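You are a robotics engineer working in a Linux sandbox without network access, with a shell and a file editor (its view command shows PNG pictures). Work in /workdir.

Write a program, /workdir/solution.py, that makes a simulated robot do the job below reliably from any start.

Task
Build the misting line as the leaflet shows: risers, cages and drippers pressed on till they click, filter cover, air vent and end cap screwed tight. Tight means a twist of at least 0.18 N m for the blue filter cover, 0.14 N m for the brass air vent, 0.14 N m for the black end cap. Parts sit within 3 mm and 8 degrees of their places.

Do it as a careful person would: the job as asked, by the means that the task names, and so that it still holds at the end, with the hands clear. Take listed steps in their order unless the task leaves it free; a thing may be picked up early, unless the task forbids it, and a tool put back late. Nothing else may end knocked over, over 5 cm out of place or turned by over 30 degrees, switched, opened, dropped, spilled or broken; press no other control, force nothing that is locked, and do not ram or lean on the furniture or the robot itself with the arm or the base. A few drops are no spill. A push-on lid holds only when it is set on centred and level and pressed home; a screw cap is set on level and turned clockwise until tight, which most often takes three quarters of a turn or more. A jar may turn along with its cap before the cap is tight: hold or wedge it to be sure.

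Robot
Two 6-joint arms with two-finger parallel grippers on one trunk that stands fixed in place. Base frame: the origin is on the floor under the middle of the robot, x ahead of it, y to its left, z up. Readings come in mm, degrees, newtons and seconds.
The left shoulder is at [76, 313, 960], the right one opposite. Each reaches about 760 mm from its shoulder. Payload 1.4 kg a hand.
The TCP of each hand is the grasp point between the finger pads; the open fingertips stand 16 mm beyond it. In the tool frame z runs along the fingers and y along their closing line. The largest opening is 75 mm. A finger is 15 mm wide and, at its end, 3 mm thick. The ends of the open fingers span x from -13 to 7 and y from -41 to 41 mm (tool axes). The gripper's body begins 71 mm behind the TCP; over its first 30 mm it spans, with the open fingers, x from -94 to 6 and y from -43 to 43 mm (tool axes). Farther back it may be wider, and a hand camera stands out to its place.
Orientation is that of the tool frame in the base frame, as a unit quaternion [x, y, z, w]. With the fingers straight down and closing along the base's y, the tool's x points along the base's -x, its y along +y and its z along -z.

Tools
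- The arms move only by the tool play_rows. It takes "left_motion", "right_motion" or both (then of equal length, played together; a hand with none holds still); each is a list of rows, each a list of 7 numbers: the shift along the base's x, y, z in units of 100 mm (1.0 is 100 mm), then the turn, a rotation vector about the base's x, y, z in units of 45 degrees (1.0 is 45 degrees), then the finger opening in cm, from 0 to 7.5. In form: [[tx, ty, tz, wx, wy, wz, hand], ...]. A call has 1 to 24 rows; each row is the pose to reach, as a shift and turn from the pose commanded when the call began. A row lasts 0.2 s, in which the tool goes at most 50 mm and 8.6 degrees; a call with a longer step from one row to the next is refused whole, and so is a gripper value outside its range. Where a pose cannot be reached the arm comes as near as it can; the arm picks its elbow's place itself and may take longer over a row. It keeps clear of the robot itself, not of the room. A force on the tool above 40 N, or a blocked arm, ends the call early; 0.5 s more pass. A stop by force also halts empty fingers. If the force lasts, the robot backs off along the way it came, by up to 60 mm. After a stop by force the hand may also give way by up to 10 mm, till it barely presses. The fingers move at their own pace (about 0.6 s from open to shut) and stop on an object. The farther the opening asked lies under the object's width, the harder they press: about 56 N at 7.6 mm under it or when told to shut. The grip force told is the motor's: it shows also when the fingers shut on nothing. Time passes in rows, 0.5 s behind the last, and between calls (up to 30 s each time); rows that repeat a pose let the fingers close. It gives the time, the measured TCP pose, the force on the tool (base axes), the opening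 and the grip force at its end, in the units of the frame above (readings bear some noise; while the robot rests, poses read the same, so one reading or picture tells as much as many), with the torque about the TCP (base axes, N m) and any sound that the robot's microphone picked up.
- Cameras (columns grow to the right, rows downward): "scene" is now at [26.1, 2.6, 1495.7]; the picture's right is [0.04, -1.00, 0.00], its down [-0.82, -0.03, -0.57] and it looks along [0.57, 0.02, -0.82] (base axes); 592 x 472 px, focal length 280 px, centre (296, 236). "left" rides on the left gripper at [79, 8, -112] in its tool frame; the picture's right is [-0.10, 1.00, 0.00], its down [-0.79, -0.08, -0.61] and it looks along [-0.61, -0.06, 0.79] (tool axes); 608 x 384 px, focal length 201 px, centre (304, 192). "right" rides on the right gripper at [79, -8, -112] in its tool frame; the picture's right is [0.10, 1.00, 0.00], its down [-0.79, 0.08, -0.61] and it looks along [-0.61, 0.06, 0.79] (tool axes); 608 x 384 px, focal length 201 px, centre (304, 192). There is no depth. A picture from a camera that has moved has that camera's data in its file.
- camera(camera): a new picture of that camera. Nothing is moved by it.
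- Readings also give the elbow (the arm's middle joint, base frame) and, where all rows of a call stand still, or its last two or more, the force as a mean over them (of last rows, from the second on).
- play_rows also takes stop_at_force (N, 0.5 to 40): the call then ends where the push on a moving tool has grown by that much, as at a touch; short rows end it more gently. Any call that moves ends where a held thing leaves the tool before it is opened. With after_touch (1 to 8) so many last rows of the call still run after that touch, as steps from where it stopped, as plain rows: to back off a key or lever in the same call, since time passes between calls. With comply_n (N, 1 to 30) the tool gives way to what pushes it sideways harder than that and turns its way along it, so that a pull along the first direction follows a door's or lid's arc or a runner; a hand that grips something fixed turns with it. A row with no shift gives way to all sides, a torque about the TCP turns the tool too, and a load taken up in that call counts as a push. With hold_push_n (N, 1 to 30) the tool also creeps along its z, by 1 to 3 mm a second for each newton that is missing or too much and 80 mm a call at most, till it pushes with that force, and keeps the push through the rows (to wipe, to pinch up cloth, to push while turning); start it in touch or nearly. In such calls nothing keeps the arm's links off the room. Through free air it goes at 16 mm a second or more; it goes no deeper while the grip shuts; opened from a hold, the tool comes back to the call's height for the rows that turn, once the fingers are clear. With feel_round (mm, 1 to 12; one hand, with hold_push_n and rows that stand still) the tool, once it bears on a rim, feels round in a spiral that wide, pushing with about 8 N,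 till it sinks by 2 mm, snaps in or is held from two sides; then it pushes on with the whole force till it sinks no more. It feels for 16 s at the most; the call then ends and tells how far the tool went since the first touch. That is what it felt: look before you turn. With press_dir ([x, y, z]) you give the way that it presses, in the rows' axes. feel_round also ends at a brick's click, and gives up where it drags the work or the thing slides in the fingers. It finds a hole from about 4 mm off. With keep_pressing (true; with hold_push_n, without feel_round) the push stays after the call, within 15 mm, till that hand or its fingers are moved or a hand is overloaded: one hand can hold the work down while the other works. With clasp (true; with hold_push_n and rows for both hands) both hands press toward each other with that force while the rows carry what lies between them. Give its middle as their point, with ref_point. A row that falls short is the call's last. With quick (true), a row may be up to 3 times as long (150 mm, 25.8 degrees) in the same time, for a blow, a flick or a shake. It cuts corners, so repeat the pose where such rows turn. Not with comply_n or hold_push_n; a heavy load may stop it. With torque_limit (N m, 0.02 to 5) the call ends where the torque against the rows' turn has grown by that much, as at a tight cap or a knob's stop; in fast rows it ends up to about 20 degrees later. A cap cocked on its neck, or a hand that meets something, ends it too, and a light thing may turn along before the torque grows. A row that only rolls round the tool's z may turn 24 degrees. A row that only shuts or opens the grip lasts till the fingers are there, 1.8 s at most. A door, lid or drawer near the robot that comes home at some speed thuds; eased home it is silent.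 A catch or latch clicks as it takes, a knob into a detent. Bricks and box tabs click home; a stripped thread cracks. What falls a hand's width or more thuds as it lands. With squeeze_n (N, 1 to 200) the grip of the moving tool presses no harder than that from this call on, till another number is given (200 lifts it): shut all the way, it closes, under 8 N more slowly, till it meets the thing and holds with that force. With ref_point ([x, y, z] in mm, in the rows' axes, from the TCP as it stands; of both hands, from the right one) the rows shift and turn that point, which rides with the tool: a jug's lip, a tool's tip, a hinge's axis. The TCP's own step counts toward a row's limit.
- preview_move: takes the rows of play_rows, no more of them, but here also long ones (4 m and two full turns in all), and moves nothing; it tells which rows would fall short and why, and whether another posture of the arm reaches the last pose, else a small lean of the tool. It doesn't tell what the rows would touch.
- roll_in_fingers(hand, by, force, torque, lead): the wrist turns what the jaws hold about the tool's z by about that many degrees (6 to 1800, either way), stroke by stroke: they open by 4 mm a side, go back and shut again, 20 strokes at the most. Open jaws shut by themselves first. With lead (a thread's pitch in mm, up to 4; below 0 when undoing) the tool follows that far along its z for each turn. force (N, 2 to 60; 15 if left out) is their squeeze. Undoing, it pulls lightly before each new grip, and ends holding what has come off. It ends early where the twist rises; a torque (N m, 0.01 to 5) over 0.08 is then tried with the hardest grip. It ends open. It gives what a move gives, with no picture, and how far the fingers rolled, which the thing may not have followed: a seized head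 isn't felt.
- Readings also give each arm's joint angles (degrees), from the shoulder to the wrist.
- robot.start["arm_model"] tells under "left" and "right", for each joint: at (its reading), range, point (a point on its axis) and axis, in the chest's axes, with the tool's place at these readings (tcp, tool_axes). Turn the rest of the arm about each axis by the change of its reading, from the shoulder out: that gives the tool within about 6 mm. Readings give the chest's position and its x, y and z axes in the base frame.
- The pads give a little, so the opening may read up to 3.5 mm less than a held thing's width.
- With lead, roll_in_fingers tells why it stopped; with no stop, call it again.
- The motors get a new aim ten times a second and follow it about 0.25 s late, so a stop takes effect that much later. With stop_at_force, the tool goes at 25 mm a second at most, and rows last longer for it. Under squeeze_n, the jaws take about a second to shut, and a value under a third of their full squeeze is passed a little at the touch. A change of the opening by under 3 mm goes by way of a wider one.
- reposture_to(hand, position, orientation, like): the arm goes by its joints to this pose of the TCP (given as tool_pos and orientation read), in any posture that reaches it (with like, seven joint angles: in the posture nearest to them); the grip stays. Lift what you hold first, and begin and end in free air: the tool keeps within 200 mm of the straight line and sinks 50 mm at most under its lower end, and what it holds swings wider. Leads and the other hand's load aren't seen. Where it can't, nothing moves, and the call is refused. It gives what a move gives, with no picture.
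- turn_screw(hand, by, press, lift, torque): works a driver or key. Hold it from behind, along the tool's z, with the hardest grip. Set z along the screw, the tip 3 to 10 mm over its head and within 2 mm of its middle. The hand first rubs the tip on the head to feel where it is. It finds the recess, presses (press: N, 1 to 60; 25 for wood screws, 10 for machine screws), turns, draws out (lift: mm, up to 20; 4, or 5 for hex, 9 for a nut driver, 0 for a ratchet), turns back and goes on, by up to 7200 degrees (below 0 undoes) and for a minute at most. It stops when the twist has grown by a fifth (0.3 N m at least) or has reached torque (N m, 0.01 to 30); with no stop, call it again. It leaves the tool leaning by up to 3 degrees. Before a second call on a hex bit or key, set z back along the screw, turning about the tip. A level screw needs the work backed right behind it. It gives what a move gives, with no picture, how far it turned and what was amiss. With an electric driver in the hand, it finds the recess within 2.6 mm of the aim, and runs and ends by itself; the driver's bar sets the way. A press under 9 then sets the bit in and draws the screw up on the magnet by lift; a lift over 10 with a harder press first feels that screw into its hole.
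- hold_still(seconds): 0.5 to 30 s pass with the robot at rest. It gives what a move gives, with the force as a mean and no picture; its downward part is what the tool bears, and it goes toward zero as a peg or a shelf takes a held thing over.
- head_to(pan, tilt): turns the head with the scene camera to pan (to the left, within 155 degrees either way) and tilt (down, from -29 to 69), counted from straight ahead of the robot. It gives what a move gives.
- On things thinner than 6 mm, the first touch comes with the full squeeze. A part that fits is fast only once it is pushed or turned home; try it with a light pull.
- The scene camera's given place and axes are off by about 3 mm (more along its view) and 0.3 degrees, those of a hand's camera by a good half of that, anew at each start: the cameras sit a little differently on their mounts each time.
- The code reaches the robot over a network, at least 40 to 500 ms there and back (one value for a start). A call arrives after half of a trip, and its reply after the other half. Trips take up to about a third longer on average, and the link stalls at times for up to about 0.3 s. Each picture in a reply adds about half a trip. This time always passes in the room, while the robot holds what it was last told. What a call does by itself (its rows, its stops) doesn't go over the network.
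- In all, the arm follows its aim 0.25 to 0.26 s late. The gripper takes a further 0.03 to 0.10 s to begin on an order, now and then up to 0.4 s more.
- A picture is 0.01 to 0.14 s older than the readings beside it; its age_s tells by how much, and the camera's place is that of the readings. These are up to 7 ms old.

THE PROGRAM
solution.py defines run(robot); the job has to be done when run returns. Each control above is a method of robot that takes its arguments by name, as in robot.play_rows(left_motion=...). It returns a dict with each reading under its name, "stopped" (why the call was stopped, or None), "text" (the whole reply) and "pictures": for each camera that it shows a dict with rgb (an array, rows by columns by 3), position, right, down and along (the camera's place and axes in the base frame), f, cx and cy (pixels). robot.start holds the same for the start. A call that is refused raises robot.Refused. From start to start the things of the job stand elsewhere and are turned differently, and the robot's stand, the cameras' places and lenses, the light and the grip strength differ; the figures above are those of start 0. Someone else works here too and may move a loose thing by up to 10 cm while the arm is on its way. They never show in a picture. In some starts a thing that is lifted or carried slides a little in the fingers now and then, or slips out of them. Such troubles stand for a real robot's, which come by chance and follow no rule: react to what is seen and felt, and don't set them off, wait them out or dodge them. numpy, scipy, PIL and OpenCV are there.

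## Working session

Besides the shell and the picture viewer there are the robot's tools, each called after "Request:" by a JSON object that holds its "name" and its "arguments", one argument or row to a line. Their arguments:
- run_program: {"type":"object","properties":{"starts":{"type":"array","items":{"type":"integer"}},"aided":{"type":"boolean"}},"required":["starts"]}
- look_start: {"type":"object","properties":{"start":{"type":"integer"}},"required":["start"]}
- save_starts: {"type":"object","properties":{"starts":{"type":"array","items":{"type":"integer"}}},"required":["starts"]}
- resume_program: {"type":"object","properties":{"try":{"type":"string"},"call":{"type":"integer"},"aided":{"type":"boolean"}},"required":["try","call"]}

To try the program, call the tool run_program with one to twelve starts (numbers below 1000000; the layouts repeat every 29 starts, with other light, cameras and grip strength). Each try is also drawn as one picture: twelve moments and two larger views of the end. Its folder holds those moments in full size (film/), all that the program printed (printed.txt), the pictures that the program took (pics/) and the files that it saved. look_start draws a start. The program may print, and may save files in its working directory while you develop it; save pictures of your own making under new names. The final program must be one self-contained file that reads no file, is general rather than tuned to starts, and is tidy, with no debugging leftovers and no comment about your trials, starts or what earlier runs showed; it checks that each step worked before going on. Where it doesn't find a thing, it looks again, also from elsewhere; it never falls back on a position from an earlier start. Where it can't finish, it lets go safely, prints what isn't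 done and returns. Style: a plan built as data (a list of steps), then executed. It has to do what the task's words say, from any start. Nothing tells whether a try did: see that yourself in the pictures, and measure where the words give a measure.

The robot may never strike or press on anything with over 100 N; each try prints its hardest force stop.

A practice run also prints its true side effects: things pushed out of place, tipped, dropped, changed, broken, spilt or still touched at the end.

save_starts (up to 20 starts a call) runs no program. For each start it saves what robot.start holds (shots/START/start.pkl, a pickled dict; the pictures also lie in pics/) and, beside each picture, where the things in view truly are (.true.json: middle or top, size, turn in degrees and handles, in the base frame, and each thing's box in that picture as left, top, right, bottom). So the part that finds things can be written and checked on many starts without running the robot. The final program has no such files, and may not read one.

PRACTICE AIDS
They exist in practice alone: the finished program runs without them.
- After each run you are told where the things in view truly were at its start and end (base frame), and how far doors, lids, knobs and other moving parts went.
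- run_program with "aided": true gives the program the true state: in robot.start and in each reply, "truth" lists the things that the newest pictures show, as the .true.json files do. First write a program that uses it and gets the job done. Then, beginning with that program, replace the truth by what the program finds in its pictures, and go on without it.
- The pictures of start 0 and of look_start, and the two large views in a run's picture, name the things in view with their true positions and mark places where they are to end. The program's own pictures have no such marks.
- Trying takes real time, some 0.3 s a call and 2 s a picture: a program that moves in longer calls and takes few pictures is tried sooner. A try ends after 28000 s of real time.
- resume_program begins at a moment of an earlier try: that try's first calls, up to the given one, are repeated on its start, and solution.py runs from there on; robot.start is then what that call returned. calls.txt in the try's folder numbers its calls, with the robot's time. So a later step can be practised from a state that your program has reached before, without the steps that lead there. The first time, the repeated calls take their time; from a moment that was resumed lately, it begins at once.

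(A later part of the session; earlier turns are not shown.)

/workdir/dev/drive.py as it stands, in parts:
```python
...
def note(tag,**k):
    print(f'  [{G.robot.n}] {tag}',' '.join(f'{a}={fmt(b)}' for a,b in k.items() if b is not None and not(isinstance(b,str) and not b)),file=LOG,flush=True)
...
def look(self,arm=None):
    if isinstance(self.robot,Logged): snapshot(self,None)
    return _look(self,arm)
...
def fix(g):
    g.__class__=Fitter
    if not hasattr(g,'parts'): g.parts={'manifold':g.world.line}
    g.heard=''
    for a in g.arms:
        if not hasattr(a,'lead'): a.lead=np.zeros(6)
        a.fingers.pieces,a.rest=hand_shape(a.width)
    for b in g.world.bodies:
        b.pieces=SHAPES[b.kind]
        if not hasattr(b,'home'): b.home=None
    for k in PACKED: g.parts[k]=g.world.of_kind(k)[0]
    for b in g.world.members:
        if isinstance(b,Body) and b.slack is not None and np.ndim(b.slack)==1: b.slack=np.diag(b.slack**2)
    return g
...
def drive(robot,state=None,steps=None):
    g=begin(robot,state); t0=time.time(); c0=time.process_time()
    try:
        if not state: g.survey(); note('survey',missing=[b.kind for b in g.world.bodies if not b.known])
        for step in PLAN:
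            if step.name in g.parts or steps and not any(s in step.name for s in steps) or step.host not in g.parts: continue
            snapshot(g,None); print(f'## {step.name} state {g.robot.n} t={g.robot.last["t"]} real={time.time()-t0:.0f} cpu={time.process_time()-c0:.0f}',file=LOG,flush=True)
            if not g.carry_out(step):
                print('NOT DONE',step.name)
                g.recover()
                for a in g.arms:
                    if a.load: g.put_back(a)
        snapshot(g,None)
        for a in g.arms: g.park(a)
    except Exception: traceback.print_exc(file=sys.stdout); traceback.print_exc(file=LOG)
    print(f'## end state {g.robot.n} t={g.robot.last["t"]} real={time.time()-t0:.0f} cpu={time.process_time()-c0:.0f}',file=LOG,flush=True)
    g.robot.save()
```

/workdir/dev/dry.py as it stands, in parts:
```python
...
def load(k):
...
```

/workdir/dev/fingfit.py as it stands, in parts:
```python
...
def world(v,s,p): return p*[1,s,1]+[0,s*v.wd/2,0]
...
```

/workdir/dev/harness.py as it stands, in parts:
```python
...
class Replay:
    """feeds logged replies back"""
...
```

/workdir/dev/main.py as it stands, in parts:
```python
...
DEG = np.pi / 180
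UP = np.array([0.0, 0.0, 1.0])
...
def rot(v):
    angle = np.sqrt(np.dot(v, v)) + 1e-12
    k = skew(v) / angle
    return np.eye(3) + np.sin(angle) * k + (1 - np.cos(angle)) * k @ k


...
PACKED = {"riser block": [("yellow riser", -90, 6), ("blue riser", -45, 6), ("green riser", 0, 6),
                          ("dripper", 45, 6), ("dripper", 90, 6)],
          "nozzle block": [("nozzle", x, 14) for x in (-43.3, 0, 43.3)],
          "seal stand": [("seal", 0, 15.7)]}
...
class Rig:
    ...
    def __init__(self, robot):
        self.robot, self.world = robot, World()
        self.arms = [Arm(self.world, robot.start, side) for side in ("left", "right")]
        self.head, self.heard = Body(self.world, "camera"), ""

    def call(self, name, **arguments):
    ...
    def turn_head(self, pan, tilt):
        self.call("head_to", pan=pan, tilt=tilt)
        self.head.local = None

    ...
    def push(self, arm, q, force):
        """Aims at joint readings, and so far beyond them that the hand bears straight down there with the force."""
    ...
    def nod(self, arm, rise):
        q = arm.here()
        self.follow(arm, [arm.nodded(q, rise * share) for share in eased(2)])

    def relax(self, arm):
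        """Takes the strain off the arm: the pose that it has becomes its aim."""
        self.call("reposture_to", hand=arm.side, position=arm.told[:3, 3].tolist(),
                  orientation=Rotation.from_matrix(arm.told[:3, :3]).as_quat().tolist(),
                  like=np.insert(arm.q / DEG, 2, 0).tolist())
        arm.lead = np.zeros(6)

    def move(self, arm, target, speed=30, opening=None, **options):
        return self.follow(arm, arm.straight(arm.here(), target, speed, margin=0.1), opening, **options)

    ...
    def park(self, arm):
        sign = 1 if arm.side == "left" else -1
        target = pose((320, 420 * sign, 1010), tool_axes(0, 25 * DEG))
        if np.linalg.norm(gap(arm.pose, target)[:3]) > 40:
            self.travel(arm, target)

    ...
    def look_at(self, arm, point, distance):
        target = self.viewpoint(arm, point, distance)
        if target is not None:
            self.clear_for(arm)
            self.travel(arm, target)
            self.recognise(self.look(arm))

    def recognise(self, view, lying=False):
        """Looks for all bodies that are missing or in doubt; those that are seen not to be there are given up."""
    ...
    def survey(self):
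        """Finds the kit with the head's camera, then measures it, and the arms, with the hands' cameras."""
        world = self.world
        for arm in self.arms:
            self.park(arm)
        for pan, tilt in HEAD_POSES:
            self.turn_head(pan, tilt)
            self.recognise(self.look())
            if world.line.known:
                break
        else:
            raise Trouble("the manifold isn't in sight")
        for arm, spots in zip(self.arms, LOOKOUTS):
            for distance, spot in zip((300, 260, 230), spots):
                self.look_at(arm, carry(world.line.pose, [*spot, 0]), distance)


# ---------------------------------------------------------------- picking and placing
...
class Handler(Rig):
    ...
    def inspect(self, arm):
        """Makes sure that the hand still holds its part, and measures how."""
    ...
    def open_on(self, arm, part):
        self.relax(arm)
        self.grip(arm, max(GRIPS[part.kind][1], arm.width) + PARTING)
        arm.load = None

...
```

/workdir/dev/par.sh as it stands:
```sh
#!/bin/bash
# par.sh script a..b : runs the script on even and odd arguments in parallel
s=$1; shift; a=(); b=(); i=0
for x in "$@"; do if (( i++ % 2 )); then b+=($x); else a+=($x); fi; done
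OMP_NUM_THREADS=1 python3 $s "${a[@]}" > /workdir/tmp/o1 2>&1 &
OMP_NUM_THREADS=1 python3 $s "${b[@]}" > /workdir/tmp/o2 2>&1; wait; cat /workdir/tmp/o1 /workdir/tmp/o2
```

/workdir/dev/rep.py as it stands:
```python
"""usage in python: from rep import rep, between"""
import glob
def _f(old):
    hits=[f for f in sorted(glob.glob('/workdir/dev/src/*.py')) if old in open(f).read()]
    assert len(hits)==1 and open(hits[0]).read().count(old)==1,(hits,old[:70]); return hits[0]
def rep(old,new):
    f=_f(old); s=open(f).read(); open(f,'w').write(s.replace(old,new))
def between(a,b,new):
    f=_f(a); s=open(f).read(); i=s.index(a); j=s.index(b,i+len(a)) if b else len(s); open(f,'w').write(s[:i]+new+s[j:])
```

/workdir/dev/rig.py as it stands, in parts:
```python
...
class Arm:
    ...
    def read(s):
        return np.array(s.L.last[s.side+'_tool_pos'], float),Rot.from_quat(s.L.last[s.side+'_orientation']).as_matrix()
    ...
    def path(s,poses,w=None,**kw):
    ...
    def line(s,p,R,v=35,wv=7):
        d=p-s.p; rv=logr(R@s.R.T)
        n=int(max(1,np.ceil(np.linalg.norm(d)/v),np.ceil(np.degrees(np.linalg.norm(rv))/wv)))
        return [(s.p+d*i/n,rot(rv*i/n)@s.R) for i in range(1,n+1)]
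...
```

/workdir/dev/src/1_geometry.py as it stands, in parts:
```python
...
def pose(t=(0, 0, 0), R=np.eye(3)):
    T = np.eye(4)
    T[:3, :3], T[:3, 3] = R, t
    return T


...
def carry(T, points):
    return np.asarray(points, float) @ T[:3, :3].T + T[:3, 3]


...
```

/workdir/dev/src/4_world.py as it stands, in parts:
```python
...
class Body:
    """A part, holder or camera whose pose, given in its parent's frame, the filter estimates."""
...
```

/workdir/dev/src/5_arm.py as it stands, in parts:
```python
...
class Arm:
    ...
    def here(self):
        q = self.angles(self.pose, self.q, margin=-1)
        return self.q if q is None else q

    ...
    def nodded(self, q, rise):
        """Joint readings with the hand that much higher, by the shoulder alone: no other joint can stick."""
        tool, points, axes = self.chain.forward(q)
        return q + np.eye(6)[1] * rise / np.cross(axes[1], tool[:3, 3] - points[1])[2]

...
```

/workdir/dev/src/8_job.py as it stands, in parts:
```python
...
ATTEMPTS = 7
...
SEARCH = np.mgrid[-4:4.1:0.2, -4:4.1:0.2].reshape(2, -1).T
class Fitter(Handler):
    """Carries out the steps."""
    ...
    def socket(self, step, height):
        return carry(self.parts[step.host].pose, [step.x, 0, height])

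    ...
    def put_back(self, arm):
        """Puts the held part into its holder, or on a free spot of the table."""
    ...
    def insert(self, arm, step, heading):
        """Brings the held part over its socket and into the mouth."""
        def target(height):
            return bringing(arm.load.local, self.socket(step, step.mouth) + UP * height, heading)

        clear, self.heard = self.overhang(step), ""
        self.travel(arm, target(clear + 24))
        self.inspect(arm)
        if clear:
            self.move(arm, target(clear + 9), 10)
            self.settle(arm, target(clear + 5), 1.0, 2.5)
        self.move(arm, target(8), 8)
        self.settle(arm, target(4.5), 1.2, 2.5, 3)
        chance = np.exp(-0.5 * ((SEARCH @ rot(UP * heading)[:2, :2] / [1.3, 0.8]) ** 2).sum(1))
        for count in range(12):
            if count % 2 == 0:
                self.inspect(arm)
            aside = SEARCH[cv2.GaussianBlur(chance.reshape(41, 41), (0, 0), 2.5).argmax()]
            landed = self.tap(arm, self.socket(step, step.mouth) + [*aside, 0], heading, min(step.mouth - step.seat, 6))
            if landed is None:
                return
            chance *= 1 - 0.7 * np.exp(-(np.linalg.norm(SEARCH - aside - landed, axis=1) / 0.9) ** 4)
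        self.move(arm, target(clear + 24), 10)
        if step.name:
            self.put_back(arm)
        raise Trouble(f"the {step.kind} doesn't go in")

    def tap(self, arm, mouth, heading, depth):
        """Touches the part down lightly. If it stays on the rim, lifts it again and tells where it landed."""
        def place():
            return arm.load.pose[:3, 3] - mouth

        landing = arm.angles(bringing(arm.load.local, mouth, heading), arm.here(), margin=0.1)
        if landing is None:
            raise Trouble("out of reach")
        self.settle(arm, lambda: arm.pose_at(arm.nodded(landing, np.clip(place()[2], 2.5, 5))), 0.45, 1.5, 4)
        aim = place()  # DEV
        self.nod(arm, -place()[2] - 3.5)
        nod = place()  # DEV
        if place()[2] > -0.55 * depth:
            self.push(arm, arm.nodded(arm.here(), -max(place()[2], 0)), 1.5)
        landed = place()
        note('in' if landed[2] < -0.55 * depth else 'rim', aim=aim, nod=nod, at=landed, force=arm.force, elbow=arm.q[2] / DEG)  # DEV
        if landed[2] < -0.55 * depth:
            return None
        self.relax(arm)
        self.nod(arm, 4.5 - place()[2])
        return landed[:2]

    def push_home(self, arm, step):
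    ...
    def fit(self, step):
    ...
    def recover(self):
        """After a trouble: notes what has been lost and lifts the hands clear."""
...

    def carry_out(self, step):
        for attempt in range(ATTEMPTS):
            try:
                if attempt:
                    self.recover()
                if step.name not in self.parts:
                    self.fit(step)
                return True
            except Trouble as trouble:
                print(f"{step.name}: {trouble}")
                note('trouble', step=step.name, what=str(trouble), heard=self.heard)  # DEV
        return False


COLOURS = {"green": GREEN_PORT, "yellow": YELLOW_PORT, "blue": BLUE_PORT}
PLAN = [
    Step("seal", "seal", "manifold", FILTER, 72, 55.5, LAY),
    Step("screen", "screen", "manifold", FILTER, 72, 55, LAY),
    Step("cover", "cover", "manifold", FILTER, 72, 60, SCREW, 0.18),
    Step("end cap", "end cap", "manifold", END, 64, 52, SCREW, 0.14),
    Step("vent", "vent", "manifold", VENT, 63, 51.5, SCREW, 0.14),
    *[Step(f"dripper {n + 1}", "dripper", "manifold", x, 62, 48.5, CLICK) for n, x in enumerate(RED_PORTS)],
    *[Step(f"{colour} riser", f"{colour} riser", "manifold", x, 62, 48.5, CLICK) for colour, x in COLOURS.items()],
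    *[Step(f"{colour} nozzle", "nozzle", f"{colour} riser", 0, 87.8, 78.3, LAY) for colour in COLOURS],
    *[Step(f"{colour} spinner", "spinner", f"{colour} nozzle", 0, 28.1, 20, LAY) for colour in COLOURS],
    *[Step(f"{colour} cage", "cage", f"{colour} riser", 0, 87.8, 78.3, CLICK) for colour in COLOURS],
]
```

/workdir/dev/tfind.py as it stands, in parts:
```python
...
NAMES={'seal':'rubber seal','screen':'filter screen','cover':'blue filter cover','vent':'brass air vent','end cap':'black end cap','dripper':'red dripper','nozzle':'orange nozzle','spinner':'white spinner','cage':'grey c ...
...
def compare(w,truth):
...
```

```bash
cd /workdir/dev; python3 - <<'E'
from rep import rep, between
between('''        chance = np.exp(-0.5 * ((SEARCH''','''        self.move(arm, target(clear + 24), 10)''','''        chance, drift = np.exp(-0.5 * ((SEARCH @ rot(UP * heading)[:2, :2] / [1.2, 0.7]) ** 2).sum(1)), np.zeros(2)
        for count in range(14):
            if count % 2 == 0:
                self.inspect(arm)
            aim = SEARCH[cv2.GaussianBlur(chance.reshape(41, 41), (0, 0), 2.5).argmax()] - drift
            landed = self.tap(arm, self.socket(step, step.mouth) + [*aim, 0], heading, min(step.mouth - step.seat, 6))
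            if landed is None:
                return
            chance *= 1 - 0.7 * np.exp(-(np.linalg.norm(SEARCH - aim - landed, axis=1) / 0.7) ** 4)
            drift += (np.clip(landed, -2, 2) - drift) / min(count + 2, 4)
''')
rep('''        nod = place()  # DEV
        if place()[2] > -0.55 * depth:
            self.push(arm, arm.nodded(arm.here(), -max(place()[2], 0)), 1.5)
        landed = place()
        note('in' if landed[2] < -0.55 * depth else 'rim', aim=aim, nod=nod, at=landed, force=arm.force, elbow=arm.q[2] / DEG)  # DEV
        if landed[2] < -0.55 * depth:
            return None
        self.relax(arm)
        self.nod(arm, 4.5 - place()[2])
        return landed[:2]
''','''        touched = place()
        if touched[2] > -0.55 * depth:
            self.push(arm, arm.nodded(arm.here(), -max(touched[2], 0)), 1.5)
        pressed = place()
        note('in' if pressed[2] < -0.55 * depth else 'rim', aim=aim, nod=touched, at=pressed, want=(mouth - self.dbg)[:2], force=arm.force, elbow=arm.q[2] / DEG)  # DEV
        if pressed[2] < -0.55 * depth:
            return None
        self.relax(arm)
        self.nod(arm, 4.5 - place()[2])
        return (0.7 * touched + 0.3 * pressed)[:2]
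''')
rep('''            aim = SEARCH[cv2''','''            self.dbg = self.socket(step, step.mouth)  # DEV
            aim = SEARCH[cv2''')
between('''    def carry_out(self, step):''','COLOURS =','''    def carry_out(self, step):
        """Tries a step until it has worked, or too often. Tells whether it is done."""
        for attempt in range(ATTEMPTS):
            try:
                if attempt:
                    self.recover()
                if not self.surveyed:
                    self.survey()
                if step.name not in self.parts:
                    self.fit(step)
                return True
            except Trouble as trouble:
                print(f"{step.name}: {trouble}")
                note('trouble', step=step.name, what=str(trouble), heard=self.heard)  # DEV
        return False

    def leave(self):
        """Puts down what the hands still hold, and takes them clear of everything."""
        for arm in self.arms:
            for last in (False, False, True):
                try:
                    if arm.load and last:
                        self.open_on(arm, arm.load)
                    self.recover()
                    if arm.load:
                        self.put_back(arm)
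                    self.park(arm)
                    break
                except Trouble as trouble:
                    print(f"{arm.side} hand: {trouble}")


''')
rep('''self.head, self.heard = Body(self.world, "camera"), ""''','''self.head, self.heard, self.surveyed = Body(self.world, "camera"), "", False''')
rep('''                self.look_at(arm, carry(world.line.pose, [*spot, 0]), distance)
''','''                self.look_at(arm, carry(world.line.pose, [*spot, 0]), distance)
        self.surveyed = True
''')
s=open('src/8_job.py').read().rstrip('\n')+'''


def run(robot):
    fitter = Fitter(robot)
    left = list(itertools.dropwhile(fitter.carry_out, PLAN))
    fitter.leave()
    print("Not done: " + ", ".join(step.name for step in left) if left else "The misting line is built.")
'''
open('src/8_job.py','w').write(s)
s=open('drive.py').read()
s=s.replace("""                g.recover()
                for a in g.arms:
                    if a.load: g.put_back(a)
""","""                g.leave()
""").replace("        for a in g.arms: g.park(a)\n","        g.leave()\n").replace("    g.heard=''\n","    g.heard=''; g.surveyed=True\n").replace("        if not hasattr(a,'lead')","        if not hasattr(a,'gripped'): a.gripped=a.load and a.load.local\n        if not hasattr(a,'lead')")
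s=s.replace("    for k in PACKED: g.parts[k]","    for k in PACKED: g.parts[k]")
open('drive.py','w').write(s)
E
./build.sh; cat > ../solution.py <<'E'
import sys; sys.path.insert(0,'/workdir/dev')
from drive import drive
def run(robot): drive(robot)
E
cat > ../tmp/ts.py <<'E'
"""replays the survey of logged runs with the present code"""
import sys; sys.path.insert(0,'/workdir/dev')
from drive import *
from tfind import NAMES
import json
for run in sys.argv[1:]:
    R=Replay(run); g=Fitter(R); t0=time.time(); k=int(run.split('start')[1])%29
    truth=[t for c in('scene','left','right') for t in json.load(open(f'/workdir/shots/{k}/pics/000_{c}.true.json'))['things']]
    for nm,kw,rep in R.items[:17]:
        if nm=='camera': g.recognise(g.look({'left':g.arms[0],'right':g.arms[1]}.get(kw['camera'])))
        elif nm=='head_to': g.turn_head(**kw)
        else: g.call(nm,**kw)
    from tfind import compare
    print(run,f'{time.time()-t0:.0f}s',compare(g.world,truth),'unsure',[b.kind for b in g.world.bodies if b.known and not b.sure],[(b.kind,*b.pose[:2,3].round()) for b in g.world.bodies if b.kind in PACKED and b.known])
E
./par.sh ../tmp/ts.py 025_start{2,3,5,7,8,9,10,11}; ./par.sh tfind.py $(seq 0 28) | cut -c1-150
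```

```text
025_start2 12s screen:12(0.00,1.49) cage:10(0.00,1.44) cage:11(0.00,1.38) cage:14(0.83,1.29) spinner:11(0.87,1.53) spinner:11(0.83,1.51) spinner:12(0.84,1.53) yellow riser:11(0.76,0.00) blue riser:12(0.82,0.00) green riser:11(0.84,0.00) dripper:11(0.90,0.00) dripper:11(0.92,0.00) nozzle:11(0.70,0.00) nozzle:10(0.79,0.00) nozzle:11(0.81,0.00) seal:12(0.78,0.00) unsure [] [('riser block', 517.0, 94.0), ('nozzle block', 530.0, -158.0), ('seal stand', 469.0, 273.0)]
025_start5 13s  unsure [] [('riser block', 522.0, 71.0), ('nozzle block', 488.0, -171.0), ('seal stand', 459.0, 282.0)]
025_start8 13s  unsure [] [('riser block', 498.0, 122.0), ('nozzle block', 487.0, -91.0), ('seal stand', 396.0, 243.0)]
025_start10 10s cage:179(0.77,1.34) spinner:69(0.87,1.49) unsure [] [('riser block', 535.0, 97.0), ('nozzle block', 508.0, -157.0), ('seal stand', 433.0, 252.0)]
025_start3 9s screen:10(0.00,1.59) cage:9(0.00,1.24) cage:10(0.71,1.23) nozzle:9(0.00,0.00) nozzle:9(0.77,0.00) nozzle:9(0.78,0.00) unsure [] [('riser block', 514.0, 58.0), ('nozzle block', 509.0, -198.0), ('seal stand', 550.0, 226.0)]
025_start7 12s  unsure [] [('riser block', 528.0, 92.0), ('nozzle block', 508.0, -122.0), ('seal stand', 421.0, 246.0)]
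025_start9 12s  unsure [] [('riser block', 501.0, 95.0), ('nozzle block', 522.0, -106.0), ('seal stand', 510.0, 266.0)]
025_start11 12s  unsure [] [('riser block', 527.0, 67.0), ('nozzle block', 502.0, -127.0), ('seal stand', 419.0, 199.0)]
0 6.8s 0.1s [622.83 221.23] nozzle block:NONE cage:NONE cage:NONE cage:NONE spinner:NONE spinner:NONE spinner:NONE nozzle:NONE nozzle:NONE nozzle:NONE
2 7.7s 0.1s [632.27 229.29] nozzle block:NONE seal stand:NONE cover:NONE screen:585(0.50,1.35) cage:10(0.00,1.13) cage:NONE cage:NONE spinner:NONE spi
4 7.6s 0.1s [630.75 228.11] nozzle block:NONE vent:NONE cage:414(0.00,1.14) cage:NONE spinner:NONE spinner:NONE spinner:NONE nozzle:NONE nozzle:NONE n
6 7.6s 0.1s [625.86 227.57] spinner:NONE spinner:NONE spinner:NONE | 1.25 1.25 1.43 1.42 1.41 1.70 1.29 1.46 1.38 1.37 1.37 1.49 1.12 1.12 1.12
8 7.6s 0.1s [622.2 286.3] spinner:NONE spinner:NONE spinner:NONE | 1.28 1.26 1.56 1.33 1.51 1.64 1.42 1.55 1.30 1.29 1.29 1.47 1.12 1.12 1.12
10 8.2s 0.1s [623.81 230.59] nozzle block:NONE cover:NONE screen:NONE cage:NONE cage:NONE cage:NONE end cap:NONE spinner:125(0.64,1.29) nozzle:NONE no
12 8.1s 0.1s [574.48 177.21] spinner:NONE spinner:NONE spinner:NONE | 1.27 1.25 1.45 1.41 1.43 1.69 1.33 1.43 1.42 1.41 1.36 1.53 1.12 1.12 1.12
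14 7.0s 0.1s [625.9  228.86] spinner:NONE spinner:NONE spinner:NONE | 1.25 1.23 1.54 1.35 1.43 1.68 1.41 1.58 1.43 1.33 1.36 1.44 1.12 1.12 1.12
16 7.8s 0.2s [623.06 234.69] cover:NONE screen:603(0.55,1.25) cage:NONE | 1.20 1.15 1.47 1.41 1.28 1.12 1.28 1.25 1.23 1.17 1.12 1.50 1.48 1.42 1.38
18 8.0s 0.2s [627.62 232.54]  | 1.23 1.19 1.46 1.37 1.41 1.66 1.42 1.56 1.38 1.21 1.24 1.56 1.51 1.42 1.28
20 7.5s 0.1s [617.31 224.8 ] spinner:NONE spinner:NONE spinner:NONE | 1.28 1.23 1.46 1.42 1.37 1.69 1.36 1.48 1.41 1.38 1.21 1.52 1.12 1.12 1.12
22 6.7s 0.1s [623.59 228.09] nozzle block:NONE cage:NONE cage:NONE spinner:NONE spinner:NONE spinner:NONE nozzle:NONE nozzle:NONE nozzle:NONE | 1.22 1
24 6.7s 0.1s [620.55 231.54] seal stand:NONE cover:NONE screen:544(0.57,1.25) cage:NONE spinner:NONE spinner:NONE spinner:NONE seal:NONE | 1.20 1.24 1
26 7.3s 0.2s [624.24 232.5 ] cover:NONE screen:551(0.60,1.22) cage:NONE spinner:NONE spinner:NONE spinner:NONE | 1.21 1.23 1.47 1.35 1.42 1.12 1.34 1.
28 7.0s 0.1s [627.25 236.76] seal stand:NONE screen:516(0.62,1.30) cage:NONE spinner:NONE spinner:NONE spinner:NONE seal:NONE | 1.24 1.20 1.49 1.47 1.
1 7.0s 0.1s [624.53 227.47] spinner:NONE | 1.28 1.22 1.50 1.41 1.42 1.70 1.29 1.55 1.41 1.40 1.37 1.47 1.45 1.42 1.12
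3 7.6s 0.2s [625.86 188.88] screen:11(0.78,1.50) cage:10(0.73,1.28) cage:11(0.68,1.22) spinner:9(0.75,1.36) nozzle:10(0.87,0.00) nozzle:10(0.85,0.00) 
5 7.7s 0.1s [623.65 228.76] screen:510(0.68,1.34) cage:NONE spinner:NONE spinner:NONE spinner:NONE | 1.25 1.22 1.48 1.41 1.44 1.65 1.42 1.34 1.33 1.19
7 7.8s 0.2s [626.71 224.74] cover:NONE screen:558(0.52,1.18) cage:NONE | 1.21 1.24 1.36 1.44 1.44 1.12 1.36 1.18 1.25 1.24 1.12 1.52 1.47 1.46 1.41
9 7.9s 0.1s [624.69 229.22] nozzle block:NONE seal stand:NONE cover:NONE screen:NONE cage:384(0.00,1.16) cage:NONE cage:NONE nozzle:NONE nozzle:NONE n
11 7.7s 0.1s [629.14 226.62] seal stand:NONE cover:NONE screen:479(0.72,1.39) cage:NONE spinner:NONE spinner:NONE spinner:NONE seal:NONE | 1.15 1.23 1
13 8.0s 0.1s [625.28 232.63] cover:NONE screen:653(0.64,1.28) cage:NONE spinner:NONE spinner:NONE | 1.23 1.20 1.52 1.40 1.34 1.12 1.18 1.28 1.31 1.28 
15 6.8s 0.1s [627.43 229.14] nozzle block:NONE seal stand:NONE cage:340(0.00,1.15) cage:NONE spinner:NONE spinner:NONE spinner:NONE nozzle:NONE nozzle
17 7.3s 0.1s [623.01 236.14] seal stand:NONE cover:NONE screen:649(0.64,1.30) cage:NONE spinner:NONE spinner:NONE spinner:NONE seal:NONE | 1.19 1.21 1
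19 7.4s 0.1s [629.75 227.01] spinner:NONE spinner:NONE spinner:NONE | 1.26 1.23 1.49 1.38 1.37 1.61 1.50 1.46 1.39 1.35 1.37 1.43 1.12 1.12 1.12
21 7.5s 0.2s [575.63 178.12] seal stand:NONE cover:NONE cage:NONE cage:NONE spinner:NONE spinner:NONE spinner:NONE seal:NONE | 1.01 1.00 1.30 1.21 1.1
23 6.7s 0.1s [624.35 227.14] nozzle block:NONE cover:NONE screen:NONE cage:NONE cage:NONE cage:NONE spinner:NONE spinner:NONE spinner:NONE nozzle:NONE
25 6.8s 0.1s [631.68 232.28] seal stand:NONE cover:NONE screen:595(0.61,1.27) cage:10(0.86,1.38) cage:NONE spinner:NONE spinner:NONE spinner:NONE seal
27 7.1s 0.1s [626.68 230.67] cover:NONE vent:NONE screen:571(0.63,1.30) cage:NONE spinner:NONE spinner:NONE spinner:NONE | 1.26 1.23 1.51 1.39 1.40 1.
```

```bash
cd /workdir; ls; ls dev dev/src; wc -l dev/src/*.py; cat solution.py; ls runs | tail -20
```

```text
dev
pics
runs
shots
solution.py
start0
tmp
dev:
__pycache__
b3.py
build.sh
bundle.py
bundle2.py
calib.py
close.py
drive.py
dry.py
exp.py
fingfit.py
geo.py
grip.py
harness.py
jfit.py
jlog.py
kfit.py
kfit2.py
kin.py
main.py
mkcache.py
mkworlds.py
ov.py
par.sh
parshapes.py
plot.py
refilter.py
rep.py
rig.py
shapefit.py
src
stiff.py
summ.py
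tcol.py
tfind.py
tleaf.py
tsurvey.py

dev/src:
1_geometry.py
2_kit.py
3_vision.py
4_world.py
5_arm.py
6_rig.py
7_handling.py
8_job.py
  218 dev/src/1_geometry.py
  111 dev/src/2_kit.py
  205 dev/src/3_vision.py
  274 dev/src/4_world.py
  216 dev/src/5_arm.py
  206 dev/src/6_rig.py
  181 dev/src/7_handling.py
  325 dev/src/8_job.py
 1736 total
import sys; sys.path.insert(0,'/workdir/dev')
from drive import drive
def run(robot): drive(robot)
015_start6
016_start6
017_start6
018_start6
019_start6
020_start6
021_start0
021_start1
022_start0
023_start6
024_start6
025_start10
025_start11
025_start2
025_start3
025_start5
025_start7
025_start8
025_start9
026_start11
```

```bash
cd /workdir/dev; cat src/1_geometry.py src/2_kit.py
```

```text
"""Builds the misting line of the leaflet.

The program keeps a model of the table: every part as a simple solid, and the
errors of both arms and all cameras.  A Kalman filter corrects it with the
outlines in each picture.  PLAN, at the end, lists the steps.
Lengths are in mm, angles in radians unless a name says otherwise.
"""
import copy
import functools
import itertools
from collections import namedtuple

import cv2
import numpy as np
from scipy.spatial import ConvexHull
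from scipy.spatial.transform import Rotation

def note(*a, **k): pass  # DEV
DEG = np.pi / 180
UP = np.array([0.0, 0.0, 1.0])
TABLE = 740.0


# ---------------------------------------------------------------- poses

def unit(v):
    v = np.asarray(v, float)
    return v / np.maximum(np.linalg.norm(v, axis=-1, keepdims=True), 1e-9)


def skew(v):
    return np.array([[0, -v[2], v[1]], [v[2], 0, -v[0]], [-v[1], v[0], 0]])


def rot(v):
    angle = np.sqrt(np.dot(v, v)) + 1e-12
    k = skew(v) / angle
    return np.eye(3) + np.sin(angle) * k + (1 - np.cos(angle)) * k @ k


def turn_of(R):
    return Rotation.from_matrix(R).as_rotvec()


def aiming(a, b):
    """The shortest rotation that takes direction a to direction b."""
    axis = np.cross(a, b)
    return rot(unit(axis) * np.arctan2(np.linalg.norm(axis), np.dot(a, b)))


def pose(t=(0, 0, 0), R=np.eye(3)):
    T = np.eye(4)
    T[:3, :3], T[:3, 3] = R, t
    return T


def inverse(T):
    return pose(-T[:3, 3] @ T[:3, :3], T[:3, :3].T)


def carry(T, points):
    return np.asarray(points, float) @ T[:3, :3].T + T[:3, 3]


def raised(T, height):
    return pose(UP * height) @ T


def adjoint(T):
    R = T[:3, :3]
    return np.block([[R, skew(T[:3, 3]) @ R], [0 * R, R]])


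def gap(A, B):
    """Shift and turn that lead from pose A to pose B."""
    return np.r_[B[:3, 3] - A[:3, 3], turn_of(B[:3, :3] @ A[:3, :3].T)]


def moved(T, step):
    return pose(T[:3, 3] + step[:3], rot(step[3:]) @ T[:3, :3])


def swung(T, point, angle):
    """The pose turned about the plumb line through a point."""
    return pose(point, rot(UP * angle)) @ pose(-point) @ T


def tool_axes(heading, tilt, cant=0.0):
    """Fingers leaning by tilt from straight down: toward the heading and closing level, or cant to its left."""
    return rot(UP * (heading + cant)) @ rot([0, -tilt, 0]) @ rot(-UP * cant) @ np.diag([-1.0, 1.0, -1.0])


def heading_of(T):
    return np.arctan2(-T[0, 1], T[1, 1])


def spread(level, height, lean, yaw=0.0):
    """The covariance of a pose, from deviations in mm and degrees."""
    return np.diag([level, level, height, lean * DEG, lean * DEG, yaw * DEG]) ** 2


# ---------------------------------------------------------------- solids

VAGUE = (np.nan,) * 3       # the colour of what hides things but has no usable outline


class Lathe:
    """A solid of revolution; its profile (r, z[, colour]) runs out, up and in."""

    sky = 0.28      # how much brighter its top is than its sides

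    def __init__(self, colour, profile, at=(0, 0, 0), R=np.eye(3)):
        self.at, self.R, self.tone = np.array(at, float), R, colour
        self.r, self.z = np.array([p[:2] for p in profile], float).T
        self.colours = np.array([p[2] if p[2:] else colour for p in profile[1:]], float)
        self.dr, self.dz = np.diff(self.r), np.diff(self.z)
        self.middle = self.at + R[:, 2] * (self.z.min() + self.z.max()) / 2
        self.size = np.hypot(self.r.max(), np.ptp(self.z) / 2)
        self.corners = np.vstack([self.circle(r, z, 12)[0] for r, z in zip(self.r, self.z)]) @ R.T + at

    @staticmethod
    def circle(r, z, count):
        a = np.arange(count) * 2 * np.pi / count
        return np.c_[r * np.cos(a), r * np.sin(a), z + 0 * a], np.c_[-np.sin(a), np.cos(a), 0 * a]

    def hit(self, eye, rays):
        """Distance, colour and normal where each ray meets the solid."""
        o, d = (eye - self.at) @ self.R, rays @ self.R
        r0, z0, flat = self.r[:-1], self.z[:-1], self.dz == 0
        rise, run = np.where(flat, 1, self.dz), np.where(flat, self.dr, 1)
        k, dz = self.dr / rise, d[:, 2:] + 1e-12
        ro, oo = r0 + k * (o[2] - z0), o[:2] @ o[:2]
        dd, od = (d[:, :2] ** 2).sum(1)[:, None], (d[:, :2] @ o[:2])[:, None]
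        a, b = dd - (k * dz) ** 2 + 1e-12, od - ro * k * dz
        root = b * b - a * (oo - ro * ro)
        t = np.where(flat, (z0 - o[2]) / dz, (-b - np.sign(rise) * np.sqrt(np.abs(root))) / a)
        f = np.where(flat, (np.sqrt(np.abs(oo + t * (2 * od + t * dd))) - r0) / run, (o[2] + t * dz - z0) / rise)
        t = np.where((f >= 0) & (f <= 1) & (t > 1) & (flat | (root > 0)), t, np.inf)
        face, t = t.argmin(1), t.min(1)
        out = unit(o[:2] + np.minimum(t, 1e4)[:, None] * d[:, :2])
        return t, self.colours[face], unit(np.c_[out * self.dz[face, None], -self.dr[face]]) @ self.R.T

    def outline(self, eye, step):
        """Points and tangents of the rims and of the flanks as seen from eye."""
        e = (eye - self.at) @ self.R
        lines = [self.circle(r, z, int(min(2 * np.pi * r / step, 90)))
                 for r, z in zip(self.r, self.z) if r > step]
        for r, z, dr, dz in zip(self.r, self.z, self.dr, self.dz):
            count = int(min(dz / step + 0.3, 40))
            cosine = (r + dr / dz * (e[2] - z)) / np.hypot(e[0], e[1]) if count > 0 else 1
            if abs(cosine) < 1:
                for a in np.arctan2(e[1], e[0]) + np.arccos(cosine) * np.array([1, -1]):
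                    out = np.array([np.cos(a), np.sin(a), 0])
                    lines.append(segment(r * out + z * UP, dr * out + dz * UP, count))
        return [(points @ self.R.T + self.at, along @ self.R.T) for points, along in lines]

    def distance(self, points):
        p = (points - self.at) @ self.R
        wall = self.dz > 0
        out = np.hypot(p[:, :1], p[:, 1:2]) - np.maximum(self.r[:-1], self.r[1:])[wall]
        beyond = np.maximum(self.z[:-1][wall] - p[:, 2:], p[:, 2:] - self.z[1:][wall])
        return np.where((out > 0) & (beyond > 0), np.hypot(out, beyond), np.maximum(out, beyond)).min(1)


class Block:
    """A convex solid, given by its corners."""

    sky = 0.28

    def __init__(self, colour, corners):
        self.corners, self.tone = np.array(corners, float), colour
        self.planes = np.unique(ConvexHull(self.corners).equations.round(5), axis=0)
        on = np.abs(self.corners @ self.planes[:, :3].T + self.planes[:, 3]) < 0.01
        self.edges = [(a, b - a) for (a, i), (b, j) in itertools.combinations(zip(self.corners, on), 2)
                      if (i & j).sum() >= 2]
        self.middle = (self.corners.min(0) + self.corners.max(0)) / 2
        self.size = np.linalg.norm(self.corners - self.middle, axis=1).max()

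    def hit(self, eye, rays):
        normals = self.planes[:, :3]
        facing = rays @ normals.T + 1e-12
        t = -(normals @ eye + self.planes[:, 3]) / facing
        enter = np.where(facing < 0, t, -np.inf)
        first = enter.max(1)
        first[(first > np.where(facing > 0, t, np.inf).min(1)) | (first < 1)] = np.inf
        return first, np.tile(np.array(self.tone, float), (len(rays), 1)), normals[enter.argmax(1)]

    def outline(self, eye, step):
        return [segment(start, run, int(min(np.linalg.norm(run) / step + 0.7, 50))) for start, run in self.edges]

    def distance(self, points):
        return (points @ self.planes[:, :3].T + self.planes[:, 3]).max(1)


def segment(start, run, count):
    return start + (np.arange(count)[:, None] + 0.5) / max(count, 1) * run, np.tile(unit(run), (count, 1))


def box(colour, xs, ys, zs):
    return Block(colour, list(itertools.product(xs, ys, zs)))


def rod(colour, start, end, radius):
    run = np.subtract(end, start)
    length = np.linalg.norm(run)
    return Lathe(colour, [(0, 0), (radius, 0), (radius, length), (0, length)], start, aiming(UP, unit(run)))


def lit(piece, sky):
    piece = copy.copy(piece)
    piece.sky = sky
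    return piece


def shade(colour, factor=0.3):
    return tuple(factor * c for c in colour)


# ---------------------------------------------------------------- the kit

RED, GREEN, BLUE, YELLOW = (185, 62, 55), (62, 135, 62), (62, 98, 172), (215, 180, 55)
ORANGE, BRASS, WOOD, NAVY = (215, 120, 52), (190, 138, 35), (185, 148, 98), (72, 102, 155)
WHITE, GREY, DARK, BLACK = (245, 243, 240), (140, 144, 148), (82, 85, 88), (58, 58, 58)
PINE, PAPER, TABLE_TOP = (160, 131, 92), (215, 212, 196), (150, 141, 124)

# Distance of each socket from the filter, along the line.
FILTER, VENT, END = 0, 72, 400
GREEN_PORT, YELLOW_PORT, BLUE_PORT, RED_PORTS = 130, 190, 250, (303, 345)


def riser(colour):
    return [Lathe(colour, [(0, 0), (3.7, 0), (4.75, 1.5), (4.75, 13.8), (9.5, 13.8), (9.5, 19), (6.75, 19), (6.75, 75.1),
                           (14.7, 75.1), (14.7, 78.2), (10.9, 78.2), (10.9, 87.7), (7.15, 87.7),
                           (7.15, 78, shade(colour)), (0, 78, shade(colour))])]


def manifold():
    def neck(x, body, shoulder, thread, top, bore):
        return Lathe(DARK, [(0, 11.4), (body, 11.4), (body, shoulder), (thread, shoulder), (thread, top), (bore, top),
                            (bore, 45, shade(DARK)), (0, 45, shade(DARK))], (x, 0, 0))

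    pieces = [box(shade(WOOD, 0.93), (-59.5, 439.5), (-42.1, 42.1), (0, 11.4)),
              rod(shade(DARK, 0.85), (0, 0, 30), (END, 0, 30), 12), rod(ORANGE, (-52, 0, 30), (0, 0, 30), 8.1),
              neck(FILTER, 26.8, 55.8, 19.7, 72, 13.5), neck(VENT, 12.9, 52, 7.05, 63.1, 4.3),
              neck(END, 16.65, 52, 10.65, 63.9, 7.8)]
    pieces += [box(WHITE, (x - 5, x + 5), (-16.8, 16.8), (11.4, 42.6)) for x in (101, 278)]
    for x, colour in zip((GREEN_PORT, YELLOW_PORT, BLUE_PORT) + RED_PORTS, (GREEN, YELLOW, BLUE, RED, RED)):
        pieces.append(rod(DARK, (x - 13, 0, 30), (x + 13, 0, 30), 14.35))
        pieces.append(Lathe(colour, [(0, 30), (10.4, 30), (10.4, 62), (5.3, 62), (5.3, 48, shade(colour)),
                                     (0, 48, shade(colour))], (x, 0, 0)))
    return pieces


SHAPES = {
    "manifold": manifold(),
    "leaflet": [Block(PAPER, [(x, y, z) for x in (-210, 210) for y, z in ((-96, 0), (97, 0), (49, 265))])],
    "riser block": [lit(box(PINE, (-110, 110), (-22.5, 22.5), (0, 20)), 0.57)],
    "nozzle block": [lit(box(PINE, (-65, 65), (-22.5, 22.5), (0, 20)), 0.57)],
    "seal stand": [Lathe(WOOD, [(0, 0), (24.5, 0), (24.5, 15.7), (18.9, 15.7, shade(WOOD, 0.4)),
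                                (18.9, 19, shade(WOOD, 0.5)), (0, 19)])],
    "seal": [Lathe((175, 70, 58), [(22, 0.4), (27.15, 0.4), (27.15, 3.9), (22, 3.9), (22, 0.4, shade(RED))])],
    "screen": [Lathe(WHITE, [(8.85, 0.5), (12.55, 0.5), (12.55, 7.2), (11.5, 7.2), (11.5, 63, (135, 133, 125)),
                             (12.55, 63), (12.55, 69.9), (8.85, 69.9), (8.85, 0.5, shade(WHITE))])],
    "cover": [Lathe(NAVY, [(0, 0), (27.4, 0), (27.4, 19), (25.5, 19), (24.5, 69.1), (20, 78),
                           (0, 78, shade(NAVY, 1.2))])],
    "end cap": [Lathe(BLACK, [(0, 0), (16.7, 0), (16.7, 16.9), (0, 16.9, shade(BLACK, 1.2))])],
    "vent": [Lathe(BRASS, [(0, 0), (13.45, 0), (13.45, 13.2), (12.5, 13.2), (12.5, 33.6), (5, 38), (5, 43.9),
                          (0, 43.9)])],
    "dripper": [Lathe(RED, [(0, 0), (3.7, 0), (4.75, 1.5), (4.75, 14.4), (11.9, 14.4), (11.9, 26.3), (3.1, 26.3),
                            (2.3, 35.6, BLACK), (0, 35.6, BLACK)])],
    "green riser": riser(GREEN),
    "yellow riser": riser(YELLOW),
    "blue riser": riser(BLUE),
    "nozzle": [Lathe(ORANGE, [(0, 0), (5.5, 0), (7, 2), (7, 10.2), (8.1, 10.2), (8.1, 20), (2.45, 20),
                              (2.45, 26.3), (1.3, 28.1), (0, 28.1)])],
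    "spinner": [Lathe(WHITE, [(3.05, 0), (7.6, 0), (7.6, 10.1, shade(WHITE, 0.76)), (3.05, 10.1), (3.05, 0, shade(WHITE))])],
    "cage": [Lathe(shade(GREY, 0.9), [(11.5, 0), (14.5, 0), (14.5, 8.7), (11.5, 8.7), (11.5, 0, shade(GREY, 0.45))]),
             Lathe(GREY, [(0, 32.8), (14.65, 32.8), (14.65, 41), (12.4, 42.7, shade(GREY, 1.15)),
                          (0, 42.7, shade(GREY, 1.15))])],
}

# The parts that come in holders, each with the place of its foot there, and those that stand on the table.
PACKED = {"riser block": [("yellow riser", -90, 6), ("blue riser", -45, 6), ("green riser", 0, 6),
                          ("dripper", 45, 6), ("dripper", 90, 6)],
          "nozzle block": [("nozzle", x, 14) for x in (-43.3, 0, 43.3)],
          "seal stand": [("seal", 0, 15.7)]}
LOOSE = ["cover", "vent", "screen"] + ["cage"] * 3 + ["end cap"] + ["spinner"] * 3
YAWS = {"manifold": range(-130, -49, 3), "leaflet": range(-130, -49, 4), "riser block": range(0, 360, 6),
        "nozzle block": range(0, 180, 7)}


# How each part is held: the height on it of the pinch between the fingertips, and its width there.
GRIPS = {"seal": (1.5, 54.3), "screen": (60, 25), "cover": (48, 50), "end cap": (7, 33.4), "vent": (24, 24.8),
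         "dripper": (20, 23.7), "green riser": (84, 21.7), "yellow riser": (84, 21.7), "blue riser": (84, 21.7),
         "nozzle": (15.2, 16.2), "spinner": (5.2, 15.3), "cage": (37, 29.4)}
PINCH = np.array([2.5, 0, 13])      # in the tool's frame


def height_of(kind):
    return max(piece.corners[:, 2].max() for piece in SHAPES[kind])


def hand_shape(width):
    """The two fingers, and the rest of the hand that its camera sees, in the tool's frame."""
    def slab(colour, side, rows):
        return Block(colour, [(x, side * (width / 2 + y), z) for z, far, outer in rows
                              for x in (6.2, far) for y in (0.155 - 0.049 * z, outer)])

    fingers = [slab(BLACK, side, rows) for side in (1, -1) for rows in (
        [(15, -1.9, 2.85), (8, -11.7, 4.05), (-5, -24.3, 6.3), (-12, -30, 7.5)], [(-12, -30, 7.5), (-44, -56, 20.7)])]
    rest = [slab(VAGUE, side, [(-43, -60, 22), (-71, -94, 33)]) for side in (1, -1)]
    rest += [box(VAGUE, (-94, 9), (-46, 46), (-102, -57)), rod(VAGUE, (-44, 0, -240), (-44, 0, -100), 33)]
    return fingers, rest


@functools.lru_cache(maxsize=None)
def hand_points(width):
    """Points on the edges and faces of the whole hand, to test it for room."""
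    fingers, rest = hand_shape(width)
    backs = [Block(VAGUE, [(x, side * (width / 2 + y), z) for x, z, outer in ((-7, 15, 3), (-21, 0, 6), (-94, -56, 26))
                           for y in (2, outer)] + [(6, side * (width / 2 + 2), -56)]) for side in (1, -1)]
    lens = Block(VAGUE, [(x, y, z) for x, z in ((68, -118), (88, -104), (104, -123), (85, -138)) for y in (-28, 28)])
    blocks = fingers + backs + rest[:3] + [lens, box(VAGUE, (-15, 75), (-18, 18), (-129, -117))]
    lines = [(block.corners, None) for block in blocks]
    for block in blocks:
        lines += block.outline(None, 4 if block in fingers else 10)
    return np.vstack([points for points, _ in lines] + [rest[3].corners])
```

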